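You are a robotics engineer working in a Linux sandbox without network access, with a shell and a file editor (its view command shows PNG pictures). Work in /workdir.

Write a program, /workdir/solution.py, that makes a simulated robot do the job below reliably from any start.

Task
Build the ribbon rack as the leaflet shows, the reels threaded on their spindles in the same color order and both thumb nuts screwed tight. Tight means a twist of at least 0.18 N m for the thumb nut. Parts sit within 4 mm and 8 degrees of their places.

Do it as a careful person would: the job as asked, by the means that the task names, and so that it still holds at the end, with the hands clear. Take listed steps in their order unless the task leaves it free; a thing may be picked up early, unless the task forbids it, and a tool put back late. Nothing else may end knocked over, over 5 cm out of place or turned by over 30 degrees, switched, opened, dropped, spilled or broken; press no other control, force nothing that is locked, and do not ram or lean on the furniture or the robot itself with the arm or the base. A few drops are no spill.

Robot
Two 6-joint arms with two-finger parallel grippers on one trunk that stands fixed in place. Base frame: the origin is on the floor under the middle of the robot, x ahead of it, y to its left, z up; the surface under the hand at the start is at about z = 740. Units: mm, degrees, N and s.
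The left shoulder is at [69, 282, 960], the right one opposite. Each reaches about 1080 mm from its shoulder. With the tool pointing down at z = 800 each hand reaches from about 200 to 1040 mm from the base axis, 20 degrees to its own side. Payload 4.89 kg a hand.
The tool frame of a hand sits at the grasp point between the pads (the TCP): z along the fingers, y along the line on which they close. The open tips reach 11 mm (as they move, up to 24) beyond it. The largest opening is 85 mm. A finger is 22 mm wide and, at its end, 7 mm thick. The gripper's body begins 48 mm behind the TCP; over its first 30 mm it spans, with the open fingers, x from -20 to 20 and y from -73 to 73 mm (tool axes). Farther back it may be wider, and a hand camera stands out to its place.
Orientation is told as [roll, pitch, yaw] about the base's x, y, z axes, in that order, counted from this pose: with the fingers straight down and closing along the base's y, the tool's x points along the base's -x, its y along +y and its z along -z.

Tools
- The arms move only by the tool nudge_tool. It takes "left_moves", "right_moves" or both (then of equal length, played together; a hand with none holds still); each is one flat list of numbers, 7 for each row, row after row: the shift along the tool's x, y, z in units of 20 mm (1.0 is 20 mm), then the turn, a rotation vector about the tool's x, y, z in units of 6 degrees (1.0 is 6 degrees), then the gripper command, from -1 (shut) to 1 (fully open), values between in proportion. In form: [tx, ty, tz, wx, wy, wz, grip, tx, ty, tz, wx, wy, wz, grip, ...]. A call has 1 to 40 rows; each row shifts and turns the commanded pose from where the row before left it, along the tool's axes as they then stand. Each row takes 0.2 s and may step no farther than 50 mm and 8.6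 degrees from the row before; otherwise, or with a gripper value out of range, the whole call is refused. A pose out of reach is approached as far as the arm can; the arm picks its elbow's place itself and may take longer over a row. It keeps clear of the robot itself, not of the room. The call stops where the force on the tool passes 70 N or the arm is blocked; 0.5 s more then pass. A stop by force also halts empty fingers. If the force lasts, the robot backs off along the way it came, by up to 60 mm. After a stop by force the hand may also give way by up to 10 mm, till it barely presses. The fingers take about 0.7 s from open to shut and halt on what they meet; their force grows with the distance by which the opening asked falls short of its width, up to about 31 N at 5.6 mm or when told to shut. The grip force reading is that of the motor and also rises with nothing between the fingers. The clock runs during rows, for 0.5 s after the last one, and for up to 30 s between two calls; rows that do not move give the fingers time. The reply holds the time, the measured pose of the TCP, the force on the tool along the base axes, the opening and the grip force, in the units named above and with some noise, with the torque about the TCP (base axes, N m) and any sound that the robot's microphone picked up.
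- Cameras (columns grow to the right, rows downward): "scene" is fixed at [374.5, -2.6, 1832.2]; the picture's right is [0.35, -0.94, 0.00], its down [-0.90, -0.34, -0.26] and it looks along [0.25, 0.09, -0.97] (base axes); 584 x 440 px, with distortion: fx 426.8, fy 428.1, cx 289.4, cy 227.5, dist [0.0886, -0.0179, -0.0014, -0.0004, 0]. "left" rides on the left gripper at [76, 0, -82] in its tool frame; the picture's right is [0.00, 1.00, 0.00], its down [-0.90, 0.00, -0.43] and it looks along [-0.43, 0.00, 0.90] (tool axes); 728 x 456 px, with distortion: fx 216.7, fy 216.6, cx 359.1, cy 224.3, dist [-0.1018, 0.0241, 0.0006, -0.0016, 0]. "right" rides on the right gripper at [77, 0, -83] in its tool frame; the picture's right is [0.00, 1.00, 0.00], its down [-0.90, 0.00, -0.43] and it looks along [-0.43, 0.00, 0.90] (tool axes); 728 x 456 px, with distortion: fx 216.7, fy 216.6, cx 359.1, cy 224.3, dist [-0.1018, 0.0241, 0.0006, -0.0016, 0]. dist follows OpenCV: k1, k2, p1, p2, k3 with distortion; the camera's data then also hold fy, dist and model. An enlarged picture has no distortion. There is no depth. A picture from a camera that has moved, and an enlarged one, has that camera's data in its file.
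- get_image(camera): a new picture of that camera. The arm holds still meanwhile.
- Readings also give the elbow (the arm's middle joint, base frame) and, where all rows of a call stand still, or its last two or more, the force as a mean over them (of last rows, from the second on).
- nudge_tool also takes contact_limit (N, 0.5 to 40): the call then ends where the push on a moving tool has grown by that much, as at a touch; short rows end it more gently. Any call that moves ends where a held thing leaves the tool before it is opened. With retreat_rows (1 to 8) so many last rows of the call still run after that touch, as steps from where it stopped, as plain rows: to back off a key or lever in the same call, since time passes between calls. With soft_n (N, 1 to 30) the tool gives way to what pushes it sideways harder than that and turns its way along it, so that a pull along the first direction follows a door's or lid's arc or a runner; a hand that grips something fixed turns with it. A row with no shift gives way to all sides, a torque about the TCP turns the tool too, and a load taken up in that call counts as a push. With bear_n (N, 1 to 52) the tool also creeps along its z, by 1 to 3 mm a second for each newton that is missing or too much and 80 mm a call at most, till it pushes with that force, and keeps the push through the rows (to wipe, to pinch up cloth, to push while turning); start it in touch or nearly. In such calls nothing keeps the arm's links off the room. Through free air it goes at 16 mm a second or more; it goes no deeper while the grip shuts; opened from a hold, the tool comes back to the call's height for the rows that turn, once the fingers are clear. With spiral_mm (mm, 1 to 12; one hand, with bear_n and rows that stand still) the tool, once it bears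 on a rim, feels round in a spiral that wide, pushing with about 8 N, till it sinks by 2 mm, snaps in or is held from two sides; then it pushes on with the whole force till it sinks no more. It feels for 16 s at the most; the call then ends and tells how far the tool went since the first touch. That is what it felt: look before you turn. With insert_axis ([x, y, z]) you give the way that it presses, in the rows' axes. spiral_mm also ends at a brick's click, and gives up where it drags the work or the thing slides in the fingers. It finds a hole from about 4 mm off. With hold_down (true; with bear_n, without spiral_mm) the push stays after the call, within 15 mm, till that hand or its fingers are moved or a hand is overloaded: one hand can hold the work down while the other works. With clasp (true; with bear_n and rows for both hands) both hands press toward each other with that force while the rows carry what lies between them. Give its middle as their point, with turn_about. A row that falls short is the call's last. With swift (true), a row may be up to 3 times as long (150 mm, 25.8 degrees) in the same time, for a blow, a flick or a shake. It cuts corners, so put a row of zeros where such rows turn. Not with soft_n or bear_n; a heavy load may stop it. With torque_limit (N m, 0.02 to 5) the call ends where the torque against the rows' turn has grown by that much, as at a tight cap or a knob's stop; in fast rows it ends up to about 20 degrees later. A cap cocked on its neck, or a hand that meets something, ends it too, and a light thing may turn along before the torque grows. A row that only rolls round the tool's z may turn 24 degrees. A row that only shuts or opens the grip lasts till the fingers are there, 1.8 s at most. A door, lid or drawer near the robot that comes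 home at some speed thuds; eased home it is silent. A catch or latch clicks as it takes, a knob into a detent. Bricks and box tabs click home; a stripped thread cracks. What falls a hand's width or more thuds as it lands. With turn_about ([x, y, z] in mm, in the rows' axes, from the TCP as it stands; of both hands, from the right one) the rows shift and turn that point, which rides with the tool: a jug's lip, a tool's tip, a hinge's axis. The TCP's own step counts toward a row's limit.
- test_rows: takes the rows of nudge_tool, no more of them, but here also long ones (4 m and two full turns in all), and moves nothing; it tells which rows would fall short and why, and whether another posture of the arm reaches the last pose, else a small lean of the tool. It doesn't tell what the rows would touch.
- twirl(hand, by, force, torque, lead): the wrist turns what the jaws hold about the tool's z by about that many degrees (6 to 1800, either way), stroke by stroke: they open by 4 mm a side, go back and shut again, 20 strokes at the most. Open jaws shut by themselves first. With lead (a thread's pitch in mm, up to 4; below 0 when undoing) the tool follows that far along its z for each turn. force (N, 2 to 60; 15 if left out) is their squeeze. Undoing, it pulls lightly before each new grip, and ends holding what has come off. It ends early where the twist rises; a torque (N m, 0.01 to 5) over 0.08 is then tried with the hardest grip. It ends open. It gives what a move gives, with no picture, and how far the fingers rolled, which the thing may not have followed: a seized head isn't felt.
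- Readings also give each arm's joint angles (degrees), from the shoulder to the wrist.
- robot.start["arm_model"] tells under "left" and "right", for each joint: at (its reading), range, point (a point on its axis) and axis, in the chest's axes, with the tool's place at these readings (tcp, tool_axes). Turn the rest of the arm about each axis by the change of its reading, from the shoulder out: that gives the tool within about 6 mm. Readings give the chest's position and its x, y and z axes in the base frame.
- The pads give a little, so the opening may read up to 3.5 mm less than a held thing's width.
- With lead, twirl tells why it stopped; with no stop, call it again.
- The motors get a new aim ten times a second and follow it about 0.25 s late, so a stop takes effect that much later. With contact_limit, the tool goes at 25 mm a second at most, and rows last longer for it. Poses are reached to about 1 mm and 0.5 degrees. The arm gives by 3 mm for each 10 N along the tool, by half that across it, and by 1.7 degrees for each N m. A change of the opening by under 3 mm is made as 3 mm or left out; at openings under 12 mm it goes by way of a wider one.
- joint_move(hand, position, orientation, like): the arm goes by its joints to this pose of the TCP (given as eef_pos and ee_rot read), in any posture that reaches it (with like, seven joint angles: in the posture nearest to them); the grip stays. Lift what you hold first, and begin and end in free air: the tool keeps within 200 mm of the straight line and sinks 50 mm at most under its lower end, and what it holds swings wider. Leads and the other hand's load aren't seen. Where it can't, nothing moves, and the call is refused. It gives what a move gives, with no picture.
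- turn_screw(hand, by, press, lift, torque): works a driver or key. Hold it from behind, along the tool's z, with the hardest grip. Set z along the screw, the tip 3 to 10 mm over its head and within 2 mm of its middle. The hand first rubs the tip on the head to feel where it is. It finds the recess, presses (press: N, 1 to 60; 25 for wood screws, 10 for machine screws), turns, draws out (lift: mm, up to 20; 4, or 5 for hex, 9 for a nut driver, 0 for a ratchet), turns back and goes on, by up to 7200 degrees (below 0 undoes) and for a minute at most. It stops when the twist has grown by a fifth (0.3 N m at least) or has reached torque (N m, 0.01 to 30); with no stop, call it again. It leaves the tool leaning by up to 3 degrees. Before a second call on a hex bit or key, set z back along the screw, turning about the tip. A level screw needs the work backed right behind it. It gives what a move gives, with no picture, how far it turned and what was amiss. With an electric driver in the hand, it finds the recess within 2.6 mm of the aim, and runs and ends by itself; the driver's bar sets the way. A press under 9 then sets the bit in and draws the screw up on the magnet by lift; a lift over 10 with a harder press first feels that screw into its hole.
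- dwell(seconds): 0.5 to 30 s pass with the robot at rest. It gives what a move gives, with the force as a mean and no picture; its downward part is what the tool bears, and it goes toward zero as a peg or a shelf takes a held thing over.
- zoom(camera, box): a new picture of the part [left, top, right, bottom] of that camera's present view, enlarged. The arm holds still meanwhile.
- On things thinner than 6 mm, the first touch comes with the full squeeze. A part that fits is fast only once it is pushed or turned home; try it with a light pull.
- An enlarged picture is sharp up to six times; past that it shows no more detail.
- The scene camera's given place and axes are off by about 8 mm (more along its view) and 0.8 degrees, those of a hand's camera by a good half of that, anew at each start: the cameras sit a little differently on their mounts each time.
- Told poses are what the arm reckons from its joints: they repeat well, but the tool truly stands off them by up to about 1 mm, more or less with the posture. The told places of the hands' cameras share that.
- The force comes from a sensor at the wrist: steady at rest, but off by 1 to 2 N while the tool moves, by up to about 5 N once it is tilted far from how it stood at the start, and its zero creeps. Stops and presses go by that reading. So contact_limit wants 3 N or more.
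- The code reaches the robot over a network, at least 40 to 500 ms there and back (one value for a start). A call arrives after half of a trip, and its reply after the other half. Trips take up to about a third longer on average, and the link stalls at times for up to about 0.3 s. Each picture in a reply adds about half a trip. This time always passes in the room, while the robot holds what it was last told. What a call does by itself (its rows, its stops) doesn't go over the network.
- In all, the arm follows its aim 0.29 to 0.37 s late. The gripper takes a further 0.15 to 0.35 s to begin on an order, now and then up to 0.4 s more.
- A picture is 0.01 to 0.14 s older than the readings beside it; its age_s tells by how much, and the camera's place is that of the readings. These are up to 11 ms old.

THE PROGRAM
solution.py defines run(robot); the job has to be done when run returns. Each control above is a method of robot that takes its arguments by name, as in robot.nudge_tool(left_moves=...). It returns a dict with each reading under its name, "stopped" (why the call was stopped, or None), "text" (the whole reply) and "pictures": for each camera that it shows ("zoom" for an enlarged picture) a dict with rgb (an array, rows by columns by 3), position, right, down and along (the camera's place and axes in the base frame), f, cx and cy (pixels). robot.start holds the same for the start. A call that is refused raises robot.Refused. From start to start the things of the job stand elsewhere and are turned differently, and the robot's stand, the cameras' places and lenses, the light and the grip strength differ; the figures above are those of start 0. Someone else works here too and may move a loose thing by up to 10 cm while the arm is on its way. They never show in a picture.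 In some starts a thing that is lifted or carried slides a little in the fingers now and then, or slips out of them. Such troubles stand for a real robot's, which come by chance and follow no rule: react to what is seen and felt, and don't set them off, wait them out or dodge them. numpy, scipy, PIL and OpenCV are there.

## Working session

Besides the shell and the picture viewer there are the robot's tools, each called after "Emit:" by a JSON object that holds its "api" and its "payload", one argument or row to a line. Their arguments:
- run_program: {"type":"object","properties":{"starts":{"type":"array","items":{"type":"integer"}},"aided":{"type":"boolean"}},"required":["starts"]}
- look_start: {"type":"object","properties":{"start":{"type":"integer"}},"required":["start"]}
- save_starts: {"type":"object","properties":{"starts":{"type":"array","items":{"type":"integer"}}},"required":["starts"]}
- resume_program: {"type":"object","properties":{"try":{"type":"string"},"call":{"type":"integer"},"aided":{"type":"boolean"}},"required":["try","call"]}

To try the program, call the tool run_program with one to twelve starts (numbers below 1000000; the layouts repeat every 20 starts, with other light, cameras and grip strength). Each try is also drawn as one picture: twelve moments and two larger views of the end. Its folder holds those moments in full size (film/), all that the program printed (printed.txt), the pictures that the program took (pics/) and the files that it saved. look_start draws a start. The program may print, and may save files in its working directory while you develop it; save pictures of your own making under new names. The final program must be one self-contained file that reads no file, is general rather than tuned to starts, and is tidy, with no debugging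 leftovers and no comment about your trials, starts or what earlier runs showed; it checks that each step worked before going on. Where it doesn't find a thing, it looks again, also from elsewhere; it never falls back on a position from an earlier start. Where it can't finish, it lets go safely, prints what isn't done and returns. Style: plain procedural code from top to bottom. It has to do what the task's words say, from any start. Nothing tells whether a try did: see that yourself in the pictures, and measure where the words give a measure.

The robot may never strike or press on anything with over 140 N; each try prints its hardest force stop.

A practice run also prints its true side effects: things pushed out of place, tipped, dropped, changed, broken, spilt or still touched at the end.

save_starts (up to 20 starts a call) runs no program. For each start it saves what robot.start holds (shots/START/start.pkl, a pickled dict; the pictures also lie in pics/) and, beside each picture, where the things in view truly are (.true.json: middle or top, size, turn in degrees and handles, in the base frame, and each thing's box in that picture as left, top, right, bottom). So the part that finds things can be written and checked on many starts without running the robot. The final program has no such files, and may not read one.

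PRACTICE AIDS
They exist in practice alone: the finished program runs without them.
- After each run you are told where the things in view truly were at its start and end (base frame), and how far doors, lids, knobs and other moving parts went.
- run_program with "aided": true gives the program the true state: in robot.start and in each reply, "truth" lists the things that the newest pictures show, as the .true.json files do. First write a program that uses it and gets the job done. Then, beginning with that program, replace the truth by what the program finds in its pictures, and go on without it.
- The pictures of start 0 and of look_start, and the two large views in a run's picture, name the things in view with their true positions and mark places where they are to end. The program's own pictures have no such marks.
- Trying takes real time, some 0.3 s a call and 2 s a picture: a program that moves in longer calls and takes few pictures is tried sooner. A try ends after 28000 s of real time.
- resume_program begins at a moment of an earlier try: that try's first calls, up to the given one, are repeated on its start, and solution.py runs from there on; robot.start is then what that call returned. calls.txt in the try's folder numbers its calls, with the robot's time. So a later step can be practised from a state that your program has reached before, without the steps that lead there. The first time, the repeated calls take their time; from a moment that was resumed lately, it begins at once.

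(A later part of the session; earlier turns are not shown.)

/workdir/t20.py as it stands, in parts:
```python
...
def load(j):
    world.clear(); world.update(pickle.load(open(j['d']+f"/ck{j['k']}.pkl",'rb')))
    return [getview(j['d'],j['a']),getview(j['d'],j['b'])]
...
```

View /workdir/v/m.png

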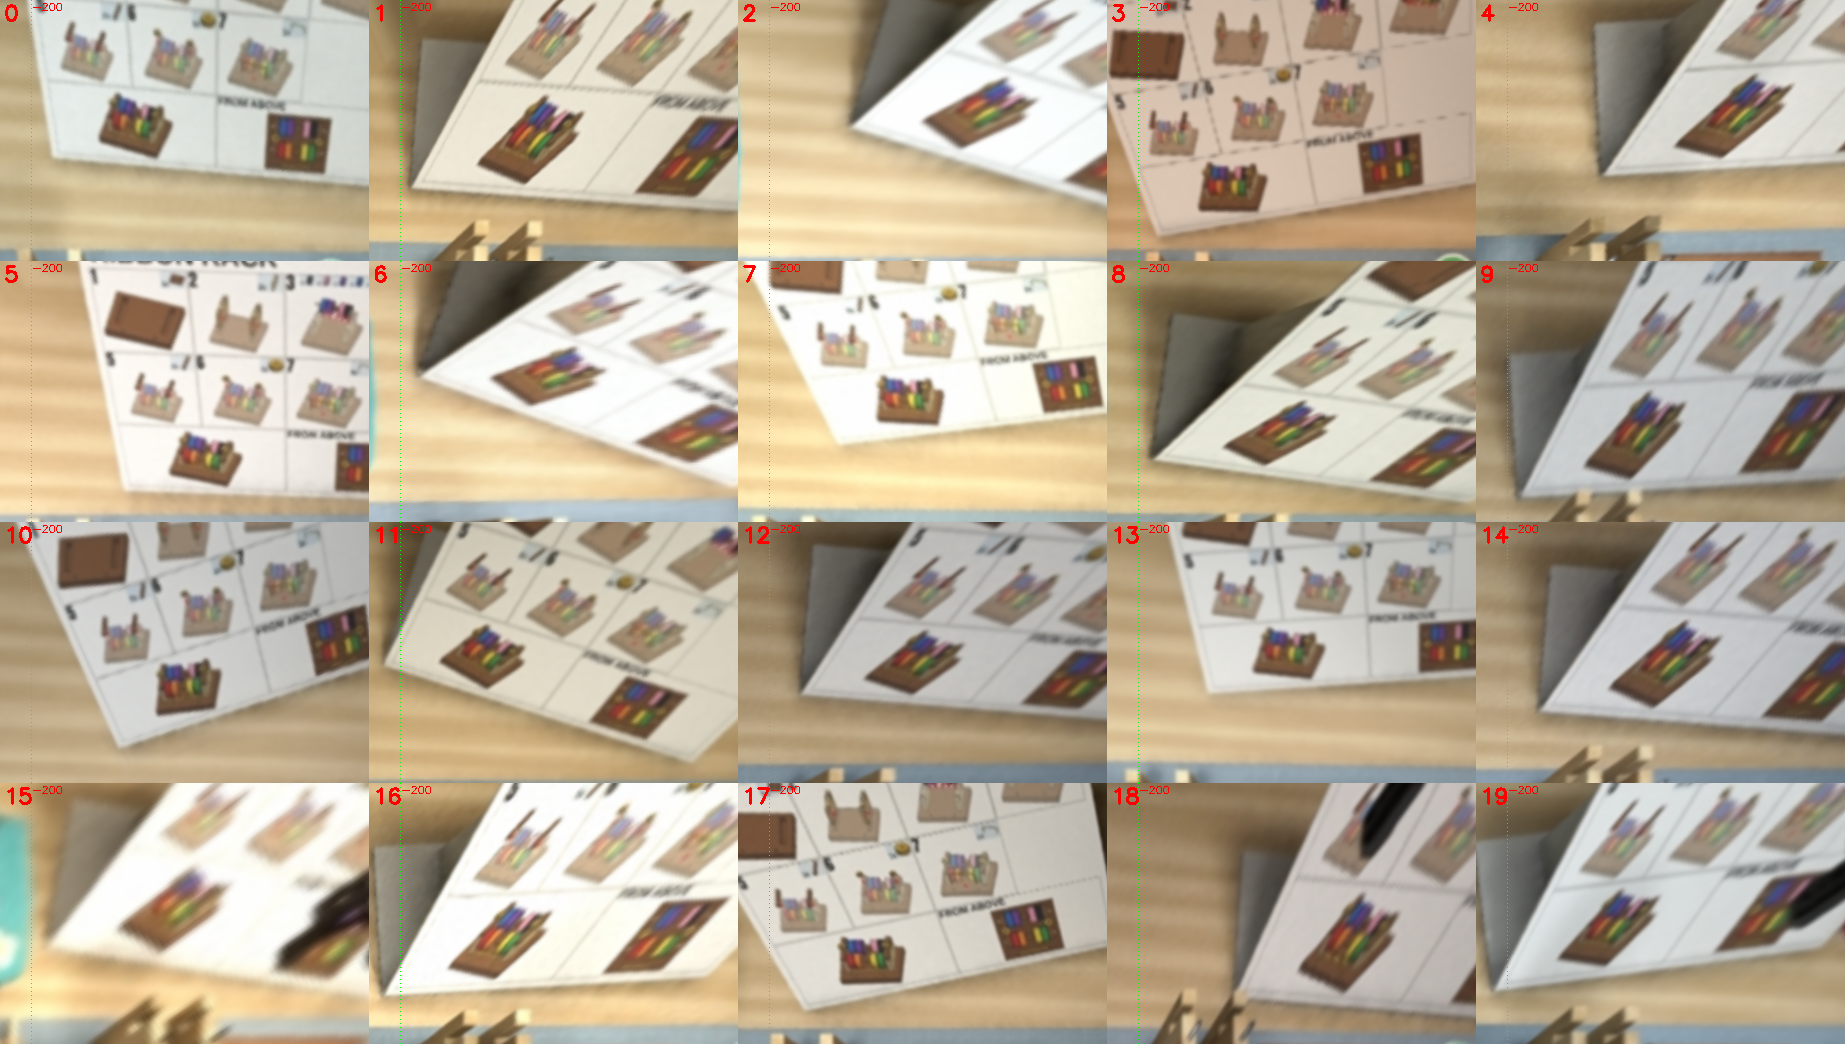

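Emit:
{"api": "run_program", "payload": {
  "starts": [440,441,442,443,444,445,446,447,448,449]
}}

```text
start 440: the program ran to its end; ended at 1478 s after 548 calls; force stops 0; side effects: none; picture: runs/062_start440/film.png
truly, at the start (base frame, mm): rack base middle [735.0, 50.0, 759.0], turned -90.0 degrees; slotted side middle [775.0, 205.0, 793.0], turned -90.0 degrees; keeper strip middle [732.0, 344.0, 756.0], turned 84.0 degrees; slotted side middle [775.0, 265.0, 793.0], turned -90.0 degrees; keeper strip middle [628.0, 466.0, 752.0], turned -15.0 degrees; spindle middle [765.0, 386.0, 765.0], turned 90.0 degrees; ribbon reel middle [770.0, -230.0, 759.0], turned 25.0 degrees; ribbon reel middle [600.0, -130.0, 759.0], turned -90.0 degrees; ribbon reel middle [544.0, -47.0, 759.0], turned 87.0 degrees; ribbon reel middle [817.0, -106.0, 759.0], turned 94.0 degrees; spindle middle [765.0, 436.0, 765.0], turned 90.0 degrees; ribbon reel middle [634.0, -246.0, 759.0], turned 149.0 degrees; ribbon reel middle [787.0, -325.0, 759.0], turned -48.0 degrees; ribbon reel middle [700.0, -130.0, 759.0], turned -90.0 degrees; ribbon reel middle [621.0, -355.0, 759.0], turned 159.0 degrees; guide hoop middle [585.0, 235.0, 774.0], turned -90.0 degrees
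truly, at the end (base frame, mm): rack base middle [736.0, 50.0, 759.0], turned -90.0 degrees; slotted side middle [749.0, -19.0, 797.0], turned -90.0 degrees; keeper strip middle [750.0, -19.0, 825.0], turned 90.0 degrees; slotted side middle [749.0, 119.0, 797.0], turned -90.0 degrees; keeper strip middle [749.0, 118.0, 825.0], turned -90.0 degrees; spindle middle [714.0, 48.0, 805.0], turned -180.0 degrees; ribbon reel middle [714.0, 96.0, 803.0], turned 0.0 degrees; ribbon reel middle [713.0, 73.0, 803.0], turned -180.0 degrees; ribbon reel middle [714.0, 23.0, 803.0], turned -180.0 degrees; ribbon reel middle [714.0, 1.0, 803.0], turned -180.0 degrees; spindle middle [785.0, 49.0, 805.0], turned -180.0 degrees; ribbon reel middle [785.0, 96.0, 803.0], turned 0.0 degrees; ribbon reel middle [785.0, 74.0, 803.0], turned -180.0 degrees; ribbon reel middle [785.0, 24.0, 803.0], turned 0.0 degrees; ribbon reel middle [785.0, 2.0, 803.0], turned -180.0 degrees; guide hoop middle [663.0, 50.0, 778.0], turned -90.0 degrees
The ribbon rack is built.

start 441: the program ran to its end; ended at 1441 s after 575 calls; force stops 0; side effects: none; picture: runs/062_start441/film.png
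truly, at the start (base frame, mm): rack base middle [676.0, -46.0, 759.0], turned -91.0 degrees; slotted side middle [719.0, 108.0, 793.0], turned -91.0 degrees; keeper strip middle [492.0, 168.0, 756.0], turned 165.0 degrees; slotted side middle [720.0, 168.0, 793.0], turned -91.0 degrees; keeper strip middle [671.0, 229.0, 756.0], turned -66.0 degrees; spindle middle [712.0, 289.0, 765.0], turned 89.0 degrees; ribbon reel middle [736.0, -317.0, 759.0], turned -91.0 degrees; ribbon reel middle [485.0, -177.0, 759.0], turned 111.0 degrees; ribbon reel middle [511.0, -403.0, 759.0], turned 57.0 degrees; ribbon reel middle [738.0, -227.0, 759.0], turned -91.0 degrees; spindle middle [713.0, 339.0, 765.0], turned 89.0 degrees; ribbon reel middle [512.0, -309.0, 759.0], turned -173.0 degrees; ribbon reel middle [785.0, -407.0, 759.0], turned 123.0 degrees; ribbon reel middle [624.0, -197.0, 759.0], turned 108.0 degrees; ribbon reel middle [608.0, -323.0, 759.0], turned -35.0 degrees; guide hoop middle [530.0, 142.0, 774.0], turned -91.0 degrees
truly, at the end (base frame, mm): rack base middle [675.0, -45.0, 759.0], turned -92.0 degrees; slotted side middle [686.0, -115.0, 797.0], turned -92.0 degrees; keeper strip middle [691.0, 23.0, 825.0], turned -92.0 degrees; slotted side middle [692.0, 23.0, 797.0], turned -92.0 degrees; keeper strip middle [685.0, -114.0, 825.0], turned -92.0 degrees; spindle middle [725.0, -48.0, 805.0], turned 177.0 degrees; ribbon reel middle [655.0, 2.0, 803.0], turned 177.0 degrees; ribbon reel middle [653.0, -20.0, 803.0], turned -3.0 degrees; ribbon reel middle [652.0, -70.0, 803.0], turned 177.0 degrees; ribbon reel middle [650.0, -92.0, 803.0], turned -3.0 degrees; spindle middle [652.0, -45.0, 805.0], turned 177.0 degrees; ribbon reel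 middle [727.0, -1.0, 803.0], turned 177.0 degrees; ribbon reel middle [726.0, -23.0, 803.0], turned -3.0 degrees; ribbon reel middle [724.0, -73.0, 803.0], turned 177.0 degrees; ribbon reel middle [722.0, -95.0, 803.0], turned -3.0 degrees; guide hoop middle [603.0, -43.0, 778.0], turned -92.0 degrees
The ribbon rack is built.

start 442: the program ran to its end; ended at 1863 s after 666 calls; force stops 0; side effects: none; picture: runs/062_start442/film.png
truly, at the start (base frame, mm): rack base middle [735.0, -50.0, 759.0], turned -90.0 degrees; slotted side middle [775.0, 105.0, 793.0], turned -90.0 degrees; keeper strip middle [637.0, 147.0, 756.0], turned 2.0 degrees; slotted side middle [775.0, 165.0, 793.0], turned -90.0 degrees; keeper strip middle [628.0, 351.0, 756.0], turned -153.0 degrees; spindle middle [765.0, 286.0, 765.0], turned 90.0 degrees; ribbon reel middle [864.0, -315.0, 759.0], turned -178.0 degrees; ribbon reel middle [586.0, -187.0, 759.0], turned -32.0 degrees; ribbon reel middle [628.0, -286.0, 759.0], turned 52.0 degrees; ribbon reel middle [800.0, -230.0, 759.0], turned -90.0 degrees; spindle middle [765.0, 336.0, 765.0], turned 90.0 degrees; ribbon reel middle [571.0, -395.0, 759.0], turned 42.0 degrees; ribbon reel middle [781.0, -377.0, 759.0], turned -46.0 degrees; ribbon reel middle [715.0, -204.0, 759.0], turned -80.0 degrees; ribbon reel middle [735.0, -492.0, 757.0], turned 12.0 degrees; guide hoop middle [585.0, 135.0, 774.0], turned -90.0 degrees
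truly, at the end (base frame, mm): rack base middle [735.0, -50.0, 759.0], turned -90.0 degrees; slotted side middle [748.0, -119.0, 797.0], turned -90.0 degrees; keeper strip middle [748.0, -118.0, 825.0], turned -90.0 degrees; slotted side middle [749.0, 19.0, 797.0], turned -90.0 degrees; keeper strip middle [750.0, 19.0, 825.0], turned -90.0 degrees; spindle middle [784.0, -47.0, 805.0], turned 180.0 degrees; ribbon reel middle [713.0, 0.0, 803.0], turned 180.0 degrees; ribbon reel middle [713.0, -22.0, 803.0], turned 180.0 degrees; ribbon reel middle [713.0, -72.0, 803.0], turned 180.0 degrees; ribbon reel middle [713.0, -94.0, 803.0], turned 0.0 degrees; spindle middle [713.0, -47.0, 805.0], turned 180.0 degrees; ribbon reel middle [785.0, 0.0, 803.0], turned 0.0 degrees; ribbon reel middle [784.0, -22.0, 803.0], turned 180.0 degrees; ribbon reel middle [784.0, -72.0, 803.0], turned 0.0 degrees; ribbon reel middle [784.0, -94.0, 803.0], turned 0.0 degrees; guide hoop middle [663.0, -50.0, 778.0], turned -90.0 degrees
The ribbon rack is built.

start 443: the program ran to its end; ended at 1529 s after 580 calls; force stops 0; side effects: none; picture: runs/062_start443/film.png
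truly, at the start (base frame, mm): rack base middle [785.0, -100.0, 759.0], turned -90.0 degrees; slotted side middle [825.0, 55.0, 793.0], turned -90.0 degrees; keeper strip middle [563.0, 238.0, 748.0], turned 8.0 degrees; slotted side middle [825.0, 115.0, 793.0], turned -90.0 degrees; keeper strip middle [720.0, 94.0, 756.0], turned -154.0 degrees; spindle middle [815.0, 236.0, 765.0], turned 90.0 degrees; ribbon reel middle [973.0, -362.0, 751.0], turned -146.0 degrees; ribbon reel middle [616.0, -70.0, 759.0], turned -24.0 degrees; ribbon reel middle [749.0, -371.0, 759.0], turned 31.0 degrees; ribbon reel middle [871.0, -251.0, 759.0], turned 104.0 degrees; spindle middle [815.0, 286.0, 765.0], turned 90.0 degrees; ribbon reel middle [574.0, -407.0, 757.0], turned -71.0 degrees; ribbon reel middle [670.0, -523.0, 759.0], turned 122.0 degrees; ribbon reel middle [746.0, -244.0, 759.0], turned 12.0 degrees; ribbon reel middle [799.0, -539.0, 757.0], turned 101.0 degrees; guide hoop middle [635.0, 85.0, 774.0], turned -90.0 degrees
truly, at the end (base frame, mm): rack base middle [785.0, -100.0, 759.0], turned -90.0 degrees; slotted side middle [799.0, -31.0, 797.0], turned -90.0 degrees; keeper strip middle [799.0, -31.0, 825.0], turned -89.0 degrees; slotted side middle [799.0, -169.0, 797.0], turned -90.0 degrees; keeper strip middle [799.0, -169.0, 825.0], turned 91.0 degrees; spindle middle [834.0, -99.0, 805.0], turned -180.0 degrees; ribbon reel middle [763.0, -52.0, 803.0], turned -180.0 degrees; ribbon reel middle [763.0, -74.0, 803.0], turned -180.0 degrees; ribbon reel middle [763.0, -124.0, 803.0], turned -180.0 degrees; ribbon reel middle [763.0, -146.0, 803.0], turned -180.0 degrees; spindle middle [763.0, -99.0, 805.0], turned -180.0 degrees; ribbon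 reel middle [834.0, -52.0, 803.0], turned -180.0 degrees; ribbon reel middle [834.0, -74.0, 803.0], turned 0.0 degrees; ribbon reel middle [834.0, -124.0, 803.0], turned -180.0 degrees; ribbon reel middle [834.0, -146.0, 803.0], turned -180.0 degrees; guide hoop middle [712.0, -101.0, 778.0], turned -90.0 degrees
The ribbon rack is built.

start 444: the program ran to its end; ended at 1587 s after 571 calls; force stops 0; side effects: none; picture: runs/062_start444/film.png
truly, at the start (base frame, mm): rack base middle [585.0, -100.0, 759.0], turned -90.0 degrees; slotted side middle [625.0, 55.0, 793.0], turned -90.0 degrees; keeper strip middle [419.0, 290.0, 756.0], turned -13.0 degrees; slotted side middle [625.0, 115.0, 793.0], turned -90.0 degrees; keeper strip middle [492.0, 201.0, 756.0], turned 171.0 degrees; spindle middle [615.0, 236.0, 765.0], turned 90.0 degrees; ribbon reel middle [728.0, -371.0, 757.0], turned 143.0 degrees; ribbon reel middle [428.0, -143.0, 759.0], turned 110.0 degrees; ribbon reel middle [421.0, -455.0, 759.0], turned 160.0 degrees; ribbon reel middle [640.0, -310.0, 759.0], turned 1.0 degrees; spindle middle [615.0, 286.0, 765.0], turned 90.0 degrees; ribbon reel middle [551.0, -509.0, 759.0], turned -179.0 degrees; ribbon reel middle [660.0, -523.0, 759.0], turned -8.0 degrees; ribbon reel middle [550.0, -280.0, 759.0], turned -90.0 degrees; ribbon reel middle [556.0, -412.0, 759.0], turned -141.0 degrees; guide hoop middle [435.0, 85.0, 774.0], turned -90.0 degrees
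truly, at the end (base frame, mm): rack base middle [585.0, -100.0, 759.0], turned -90.0 degrees; slotted side middle [598.0, -169.0, 797.0], turned -90.0 degrees; keeper strip middle [598.0, -31.0, 825.0], turned -89.0 degrees; slotted side middle [598.0, -31.0, 797.0], turned -89.0 degrees; keeper strip middle [599.0, -169.0, 825.0], turned -90.0 degrees; spindle middle [634.0, -101.0, 805.0], turned -180.0 degrees; ribbon reel middle [562.0, -53.0, 803.0], turned 0.0 degrees; ribbon reel middle [562.0, -75.0, 803.0], turned 0.0 degrees; ribbon reel middle [562.0, -125.0, 803.0], turned 0.0 degrees; ribbon reel middle [563.0, -147.0, 803.0], turned -180.0 degrees; spindle middle [562.0, -100.0, 805.0], turned -180.0 degrees; ribbon reel middle [634.0, -54.0, 803.0], turned -180.0 degrees; ribbon reel middle [635.0, -76.0, 803.0], turned -180.0 degrees; ribbon reel middle [635.0, -126.0, 803.0], turned 0.0 degrees; ribbon reel middle [634.0, -148.0, 803.0], turned 0.0 degrees; guide hoop middle [513.0, -100.0, 778.0], turned -90.0 degrees
The ribbon rack is built.

start 445: the program ran to its end; ended at 1676 s after 642 calls; force stops 0; side effects: none; picture: runs/062_start445/film.png
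truly, at the start (base frame, mm): rack base middle [735.0, -50.0, 759.0], turned -90.0 degrees; slotted side middle [775.0, 105.0, 793.0], turned -90.0 degrees; keeper strip middle [536.0, 90.0, 756.0], turned -11.0 degrees; slotted side middle [775.0, 165.0, 793.0], turned -90.0 degrees; keeper strip middle [560.0, 310.0, 752.0], turned -76.0 degrees; spindle middle [765.0, 286.0, 765.0], turned 90.0 degrees; ribbon reel middle [795.0, -333.0, 759.0], turned -105.0 degrees; ribbon reel middle [626.0, -194.0, 759.0], turned -101.0 degrees; ribbon reel middle [596.0, -435.0, 759.0], turned -69.0 degrees; ribbon reel middle [810.0, -198.0, 759.0], turned -103.0 degrees; spindle middle [765.0, 336.0, 765.0], turned 90.0 degrees; ribbon reel middle [542.0, -199.0, 759.0], turned 79.0 degrees; ribbon reel middle [798.0, -460.0, 759.0], turned -138.0 degrees; ribbon reel middle [723.0, -190.0, 759.0], turned -93.0 degrees; ribbon reel middle [714.0, -313.0, 759.0], turned -173.0 degrees; guide hoop middle [585.0, 135.0, 774.0], turned -90.0 degrees
truly, at the end (base frame, mm): rack base middle [735.0, -50.0, 759.0], turned -90.0 degrees; slotted side middle [748.0, -119.0, 797.0], turned -90.0 degrees; keeper strip middle [749.0, -119.0, 825.0], turned -90.0 degrees; slotted side middle [749.0, 19.0, 797.0], turned -90.0 degrees; keeper strip middle [749.0, 19.0, 825.0], turned -90.0 degrees; spindle middle [784.0, -48.0, 805.0], turned -180.0 degrees; ribbon reel middle [712.0, -1.0, 803.0], turned 180.0 degrees; ribbon reel middle [712.0, -23.0, 803.0], turned 180.0 degrees; ribbon reel middle [712.0, -73.0, 803.0], turned 0.0 degrees; ribbon reel middle [712.0, -95.0, 803.0], turned 0.0 degrees; spindle middle [712.0, -48.0, 805.0], turned 180.0 degrees; ribbon reel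 middle [784.0, -1.0, 803.0], turned 0.0 degrees; ribbon reel middle [784.0, -23.0, 803.0], turned 180.0 degrees; ribbon reel middle [784.0, -73.0, 803.0], turned 0.0 degrees; guide hoop middle [663.0, -50.0, 778.0], turned -90.0 degrees; thumb nut middle [749.0, 19.0, 840.0], turned -47.0 degrees
The ribbon rack is built.

start 446: the program ran to its end; ended at 1607 s after 642 calls; force stops 0; side effects: none; picture: runs/062_start446/film.png
truly, at the start (base frame, mm): rack base middle [635.0, 0.0, 759.0], turned -90.0 degrees; slotted side middle [675.0, 155.0, 793.0], turned -90.0 degrees; keeper strip middle [669.0, 429.0, 756.0], turned -80.0 degrees; slotted side middle [675.0, 215.0, 793.0], turned -90.0 degrees; keeper strip middle [438.0, 238.0, 756.0], turned -167.0 degrees; spindle middle [665.0, 336.0, 765.0], turned 90.0 degrees; ribbon reel middle [752.0, -279.0, 759.0], turned 60.0 degrees; ribbon reel middle [425.0, -112.0, 757.0], turned 55.0 degrees; ribbon reel middle [519.0, -380.0, 759.0], turned 159.0 degrees; ribbon reel middle [732.0, -195.0, 759.0], turned -90.0 degrees; spindle middle [665.0, 386.0, 765.0], turned 90.0 degrees; ribbon reel middle [607.0, -350.0, 759.0], turned -71.0 degrees; ribbon reel middle [485.0, -202.0, 759.0], turned 72.0 degrees; ribbon reel middle [583.0, -158.0, 759.0], turned 14.0 degrees; ribbon reel middle [605.0, -258.0, 759.0], turned -75.0 degrees; guide hoop middle [485.0, 185.0, 774.0], turned -90.0 degrees
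truly, at the end (base frame, mm): rack base middle [635.0, 0.0, 759.0], turned -90.0 degrees; slotted side middle [648.0, 69.0, 797.0], turned -90.0 degrees; keeper strip middle [648.0, 69.0, 825.0], turned -90.0 degrees; slotted side middle [649.0, -69.0, 797.0], turned -90.0 degrees; keeper strip middle [648.0, -70.0, 825.0], turned -90.0 degrees; spindle middle [684.0, 2.0, 805.0], turned 180.0 degrees; ribbon reel middle [613.0, 49.0, 803.0], turned 0.0 degrees; ribbon reel middle [612.0, 27.0, 803.0], turned 0.0 degrees; ribbon reel middle [612.0, -23.0, 803.0], turned 180.0 degrees; ribbon reel middle [611.0, -45.0, 803.0], turned 0.0 degrees; spindle middle [612.0, 2.0, 805.0], turned 180.0 degrees; ribbon reel middle [684.0, 49.0, 803.0], turned 180.0 degrees; ribbon reel middle [684.0, 27.0, 803.0], turned 0.0 degrees; ribbon reel middle [684.0, -23.0, 803.0], turned 0.0 degrees; ribbon reel middle [683.0, -45.0, 803.0], turned 0.0 degrees; guide hoop middle [563.0, -1.0, 778.0], turned -90.0 degrees
The ribbon rack is built.

start 447: the program ran to its end; ended at 1426 s after 574 calls; force stops 0; side effects: none; picture: runs/062_start447/film.png
truly, at the start (base frame, mm): rack base middle [735.0, -50.0, 759.0], turned -90.0 degrees; slotted side middle [775.0, 105.0, 793.0], turned -90.0 degrees; keeper strip middle [567.0, 347.0, 756.0], turned 161.0 degrees; slotted side middle [775.0, 165.0, 793.0], turned -90.0 degrees; keeper strip middle [647.0, 228.0, 756.0], turned 170.0 degrees; spindle middle [765.0, 286.0, 765.0], turned 90.0 degrees; ribbon reel middle [844.0, -325.0, 759.0], turned -81.0 degrees; ribbon reel middle [565.0, -235.0, 759.0], turned 123.0 degrees; ribbon reel middle [654.0, -381.0, 759.0], turned -90.0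 degrees; ribbon reel middle [800.0, -230.0, 759.0], turned -90.0 degrees; spindle middle [765.0, 336.0, 765.0], turned 90.0 degrees; ribbon reel middle [565.0, -372.0, 759.0], turned -136.0 degrees; ribbon reel middle [787.0, -440.0, 759.0], turned -24.0 degrees; ribbon reel middle [700.0, -230.0, 759.0], turned -90.0 degrees; ribbon reel middle [730.0, -334.0, 759.0], turned -95.0 degrees; guide hoop middle [585.0, 135.0, 774.0], turned -90.0 degrees
truly, at the end (base frame, mm): rack base middle [732.0, -49.0, 759.0], turned -88.0 degrees; slotted side middle [747.0, -117.0, 797.0], turned -88.0 degrees; keeper strip middle [743.0, 21.0, 825.0], turned 92.0 degrees; slotted side middle [743.0, 20.0, 797.0], turned -88.0 degrees; keeper strip middle [747.0, -118.0, 825.0], turned 91.0 degrees; spindle middle [781.0, -48.0, 805.0], turned -179.0 degrees; ribbon reel middle [708.0, -3.0, 803.0], turned -179.0 degrees; ribbon reel middle [709.0, -25.0, 803.0], turned 1.0 degrees; ribbon reel middle [710.0, -75.0, 803.0], turned 1.0 degrees; ribbon reel middle [710.0, -97.0, 803.0], turned 1.0 degrees; spindle middle [709.0, -50.0, 805.0], turned -179.0 degrees; ribbon reel middle [780.0, -1.0, 803.0], turned -179.0 degrees; ribbon reel middle [781.0, -23.0, 803.0], turned -179.0 degrees; ribbon reel middle [781.0, -73.0, 803.0], turned 1.0 degrees; ribbon reel middle [782.0, -95.0, 803.0], turned 1.0 degrees; guide hoop middle [659.0, -52.0, 778.0], turned -88.0 degrees
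The ribbon rack is built.

start 448: the program ran to its end; ended at 1499 s after 593 calls; force stops 0; side effects: none; picture: runs/062_start448/film.png
truly, at the start (base frame, mm): rack base middle [735.0, 0.0, 759.0], turned -90.0 degrees; slotted side middle [775.0, 155.0, 793.0], turned -90.0 degrees; keeper strip middle [533.0, 249.0, 752.0], turned -160.0 degrees; slotted side middle [775.0, 215.0, 793.0], turned -90.0 degrees; keeper strip middle [566.0, 422.0, 752.0], turned -44.0 degrees; spindle middle [765.0, 336.0, 765.0], turned 90.0 degrees; ribbon reel middle [808.0, -265.0, 759.0], turned -63.0 degrees; ribbon reel middle [542.0, -230.0, 759.0], turned 123.0 degrees; ribbon reel middle [632.0, -406.0, 759.0], turned 15.0 degrees; ribbon reel middle [800.0, -180.0, 759.0], turned -90.0 degrees; spindle middle [765.0, 386.0, 765.0], turned 90.0 degrees; ribbon reel middle [567.0, -39.0, 759.0], turned -148.0 degrees; ribbon reel middle [807.0, -438.0, 757.0], turned -150.0 degrees; ribbon reel middle [700.0, -180.0, 759.0], turned -90.0 degrees; ribbon reel middle [688.0, -260.0, 759.0], turned 2.0 degrees; guide hoop middle [585.0, 185.0, 774.0], turned -90.0 degrees
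truly, at the end (base frame, mm): rack base middle [735.0, 0.0, 759.0], turned -90.0 degrees; slotted side middle [749.0, -69.0, 797.0], turned -90.0 degrees; keeper strip middle [747.0, 69.0, 825.0], turned -90.0 degrees; slotted side middle [748.0, 69.0, 797.0], turned -90.0 degrees; keeper strip middle [749.0, -70.0, 825.0], turned -89.0 degrees; spindle middle [784.0, 0.0, 805.0], turned -180.0 degrees; ribbon reel middle [712.0, 48.0, 803.0], turned -179.0 degrees; ribbon reel middle [712.0, 25.0, 803.0], turned 1.0 degrees; ribbon reel middle [712.0, -25.0, 803.0], turned -179.0 degrees; ribbon reel middle [712.0, -47.0, 803.0], turned 1.0 degrees; spindle middle [712.0, 0.0, 805.0], turned -180.0 degrees; ribbon reel middle [784.0, 47.0, 803.0], turned -179.0 degrees; ribbon reel middle [784.0, 25.0, 803.0], turned 0.0 degrees; ribbon reel middle [785.0, -25.0, 803.0], turned 0.0 degrees; ribbon reel middle [785.0, -47.0, 803.0], turned -180.0 degrees; guide hoop middle [663.0, 0.0, 778.0], turned -90.0 degrees
The ribbon rack is built.

start 449: the program ran to its end; ended at 1727 s after 661 calls; force stops 0; side effects: none; picture: runs/062_start449/film.png
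truly, at the start (base frame, mm): rack base middle [635.0, 50.0, 759.0], turned -90.0 degrees; slotted side middle [675.0, 205.0, 793.0], turned -90.0 degrees; keeper strip middle [465.0, 423.0, 756.0], turned -18.0 degrees; slotted side middle [675.0, 265.0, 793.0], turned -90.0 degrees; keeper strip middle [530.0, 395.0, 756.0], turned 0.0 degrees; spindle middle [665.0, 386.0, 765.0], turned 90.0 degrees; ribbon reel middle [725.0, -222.0, 759.0], turned 127.0 degrees; ribbon reel middle [457.0, -105.0, 759.0], turned 47.0 degrees; ribbon reel middle [617.0, -310.0, 759.0], turned -94.0 degrees; ribbon reel middle [700.0, -130.0, 759.0], turned -90.0 degrees; spindle middle [665.0, 436.0, 765.0], turned 90.0 degrees; ribbon reel middle [489.0, -323.0, 759.0], turned 122.0 degrees; ribbon reel middle [746.0, -372.0, 759.0], turned 169.0 degrees; ribbon reel middle [475.0, 43.0, 759.0], turned -112.0 degrees; ribbon reel middle [443.0, -204.0, 759.0], turned -87.0 degrees; guide hoop middle [485.0, 235.0, 774.0], turned -90.0 degrees
truly, at the end (base frame, mm): rack base middle [636.0, 50.0, 759.0], turned -90.0 degrees; slotted side middle [649.0, -19.0, 797.0], turned -89.0 degrees; keeper strip middle [649.0, -19.0, 825.0], turned -89.0 degrees; slotted side middle [648.0, 119.0, 797.0], turned -89.0 degrees; keeper strip middle [648.0, 119.0, 825.0], turned -89.0 degrees; spindle middle [684.0, 51.0, 805.0], turned -180.0 degrees; ribbon reel middle [613.0, 96.0, 803.0], turned 0.0 degrees; ribbon reel middle [613.0, 74.0, 803.0], turned 0.0 degrees; ribbon reel middle [613.0, 24.0, 803.0], turned 0.0 degrees; ribbon reel middle [614.0, 2.0, 803.0], turned 0.0 degrees; spindle middle [613.0, 49.0, 805.0], turned -180.0 degrees; ribbon reel middle [684.0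, 98.0, 803.0], turned 0.0 degrees; ribbon reel middle [684.0, 76.0, 803.0], turned 0.0 degrees; ribbon reel middle [684.0, 26.0, 803.0], turned 0.0 degrees; ribbon reel middle [684.0, 4.0, 803.0], turned 0.0 degrees; guide hoop middle [563.0, 49.0, 778.0], turned -90.0 degrees
The ribbon rack is built.
```

```bash
cd /workdir; ls runs/062_start445 runs/062_start445/film; tail -32 runs/062_start445/calls.txt | cut -c1-220; cat slips.py | head -20; ls runs/062_start445/pics | tail -12
```

```text
runs/062_start445:
calls.txt
film
film.png
pics
printed.txt
solution.py

runs/062_start445/film:
00_0s.png
01_47s.png
02_119s.png
03_178s.png
04_260s.png
05_365s.png
06_568s.png
07_779s.png
08_963s.png
09_1136s.png
10_1416s.png
11_1676s.png
611 1608.8 s nudge_tool
612 1609.0 s zoom
613 1611.8 s nudge_tool
614 1612.0 s zoom
615 1614.3 s nudge_tool
616 1614.5 s zoom
617 1620.6 s nudge_tool
618 1620.7 s zoom
619 1622.5 s nudge_tool
620 1624.4 s nudge_tool
621 1625.9 s nudge_tool
622 1627.9 s nudge_tool
623 1633.4 s nudge_tool
624 1637.0 s nudge_tool
625 1637.2 s zoom
626 1637.5 s zoom
627 1640.6 s nudge_tool
628 1643.9 s nudge_tool
629 1644.0 s zoom
630 1648.8 s nudge_tool
631 1650.5 s nudge_tool
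632 1650.6 s zoom
633 1653.0 s nudge_tool
634 1653.2 s zoom
635 1658.8 s nudge_tool
636 1660.3 s nudge_tool
637 1662.5 s nudge_tool
638 1667.4 s nudge_tool
639 1667.6 s zoom
640 1670.5 s nudge_tool
641 1670.7 s zoom
642 1675.5 s nudge_tool
import glob,re
tot={}
for d in sorted(glob.glob('runs/*')):
    try: L=open(d+'/log.txt').read().split('\n')
    except: continue
    pick=None; forced=False; np_=0; out=[]
    for i,l in enumerate(L):
        m=re.match(r'\[(\d+) (\d+)s\] +(.*)',l)
        if not m: continue
        n,t,r=int(m[1]),int(m[2]),m[3]
        if r.startswith('pick '): pick=(n,t,r.split()[2]); forced=False; np_+=1
        if r.startswith('FORCED'): forced=True
        if 'slipped out' in r and not forced:
            prev=[x for x in L[max(0,i-3):i] if 'call' in x]
            out.append(f"   {n} +{t-pick[1] if pick else '?'}s {r[8:60]} | {pick and pick[2]} | {re.sub(' +',' ',prev[-1])[:175] if prev else ''}")
    if out: print(d,np_,'picks'); print('\n'.join(out))
    tot[d.split('start')[1]]=tot.get(d.split('start')[1],0)+np_
print(tot,sum(tot.values()))
685_zoom.json
685_zoom.png
688_zoom.json
688_zoom.png
691_zoom.json
691_zoom.png
693_zoom.json
693_zoom.png
698_zoom.json
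698_zoom.png
700_zoom.json
700_zoom.png
```

```bash
cd /workdir && cat > endpics.py <<'E'
import glob,sys,cv2,numpy as np,json
ims=[]
for d in sorted(glob.glob(f'runs/{sys.argv[1]}_*')):
    fs=sorted(glob.glob(d+'/pics/*.png'),key=lambda f:int(f.split('/')[-1].split('_')[0]))
    im=cv2.imread(fs[-int(sys.argv[2])]); im=cv2.resize(im,(600,376),interpolation=cv2.INTER_AREA)
    cv2.putText(im,d.split('start')[1],(5,28),0,1,(0,0,255),2); ims.append(im)
while len(ims)%3: ims.append(ims[0]*0)
cv2.imwrite('v/m.png',np.vstack([np.hstack(ims[i:i+3]) for i in range(0,len(ims),3)]))
E
python3 endpics.py 062 1
```

```text
(no output)
```

View /workdir/v/m.png

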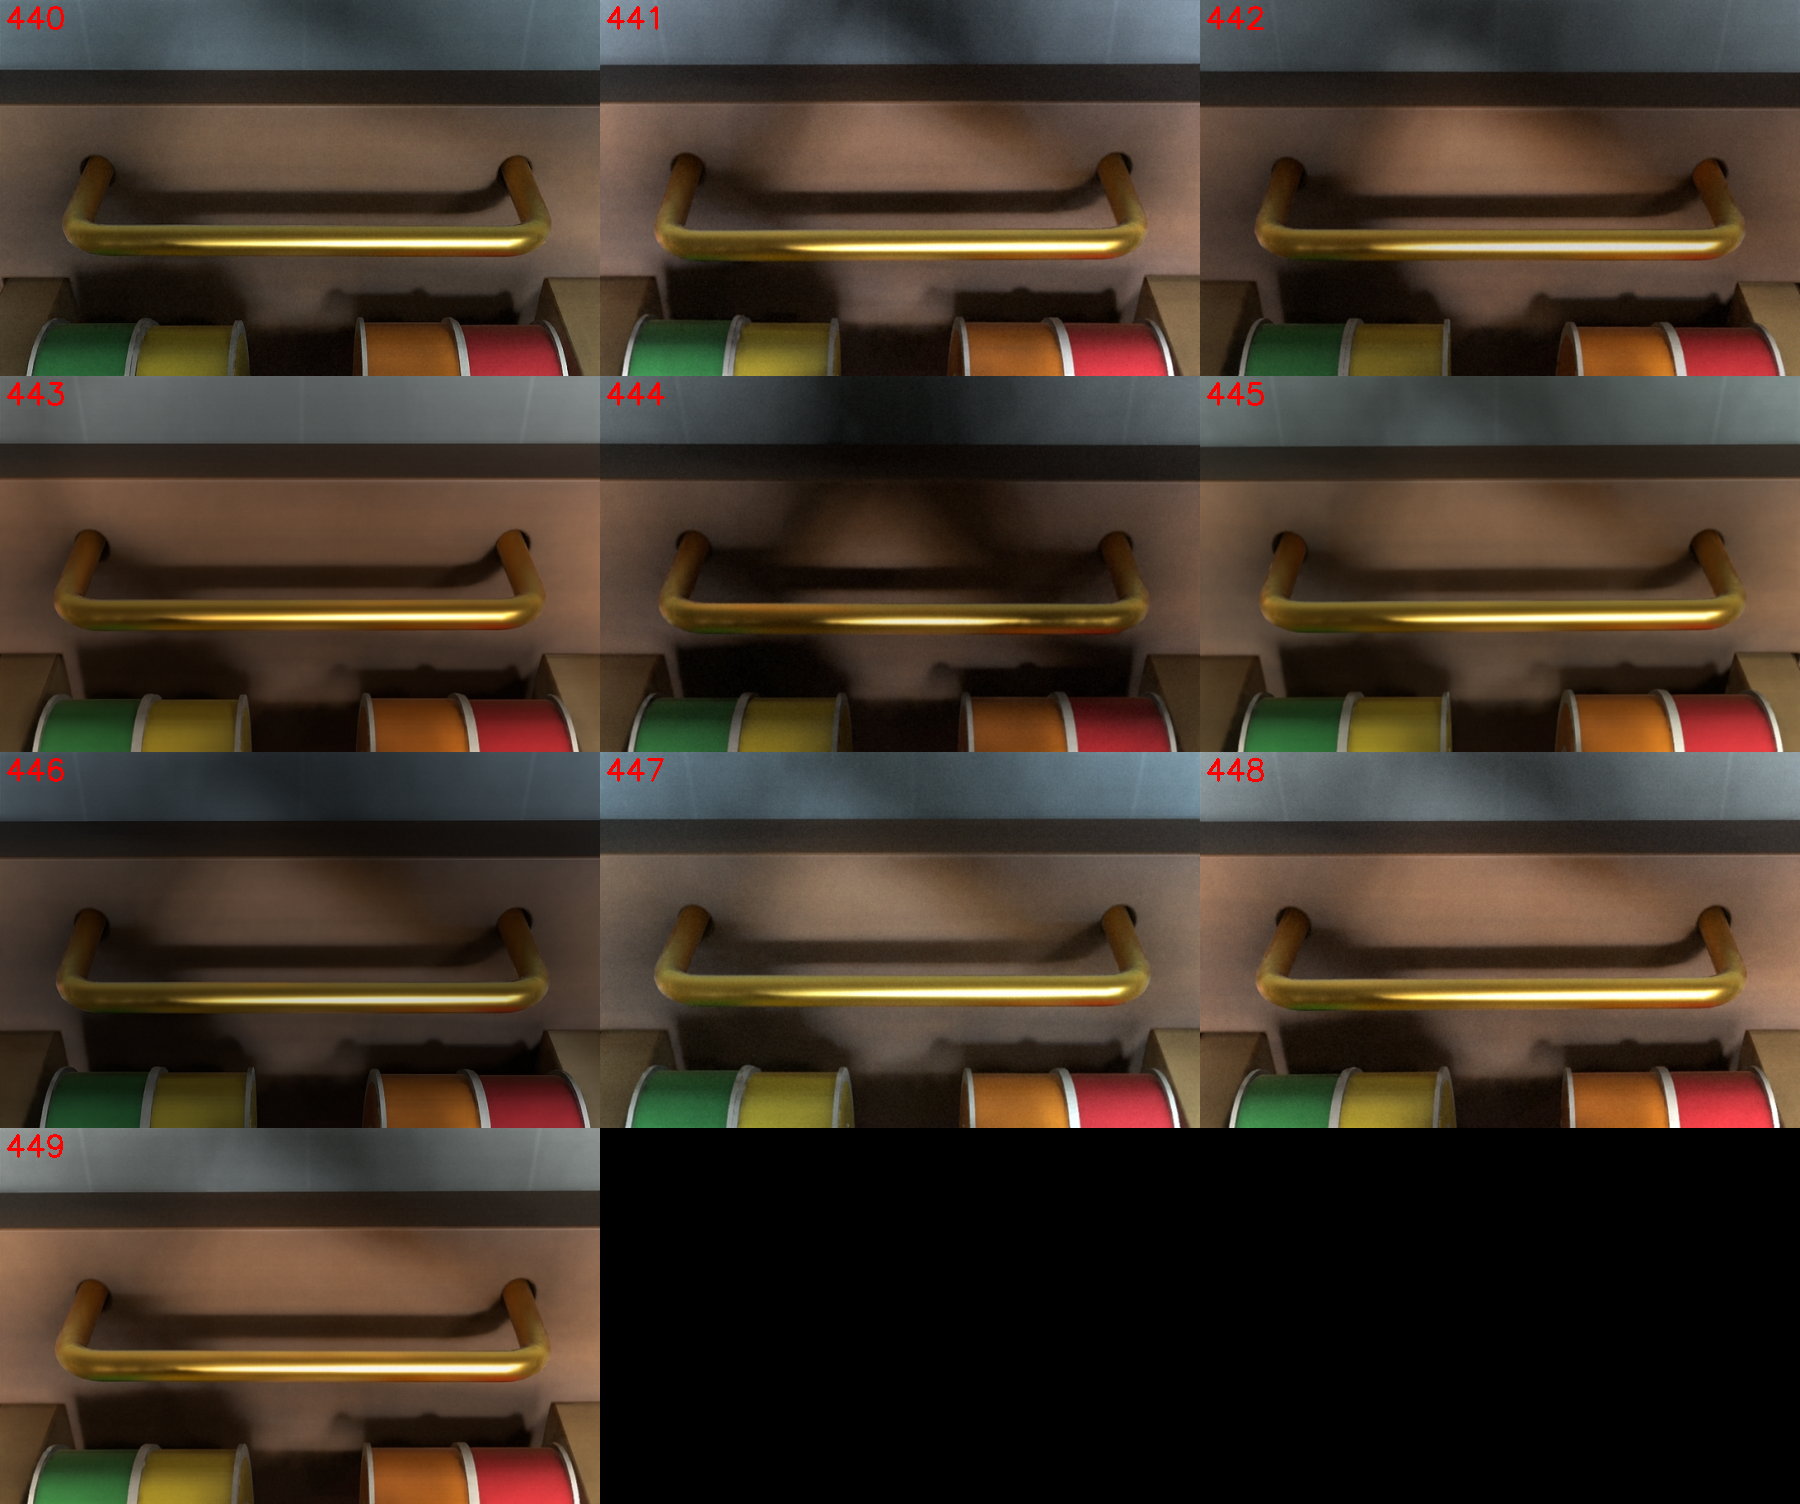

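```bash
cd /workdir && cat > endpics.py <<'E'
import glob,sys,cv2,numpy as np,json
ims=[]
for d in sorted(glob.glob(f'runs/{sys.argv[1]}_*')):
    fs=sorted(glob.glob(d+'/pics/*.png'),key=lambda f:int(f.split('/')[-1].split('_')[0]))
    for f in fs[::-1]:
        j=json.load(open(f[:-3]+'json'))
        if 1015<j['position'][2]<1045 and j['along'][2]<-0.85 and j['f']<700: break
    im=cv2.imread(f); im=(255*(im/255)**0.7).astype(np.uint8); im=cv2.resize(im,(600,376),interpolation=cv2.INTER_AREA)
    cv2.putText(im,d.split('start')[1],(5,28),0,1,(0,0,255),2); ims.append(im)
while len(ims)%3: ims.append(ims[0]*0)
cv2.imwrite('v/m.png',np.vstack([np.hstack(ims[i:i+3]) for i in range(0,len(ims),3)]))
E
python3 endpics.py 062
```

```text
(no output)
```

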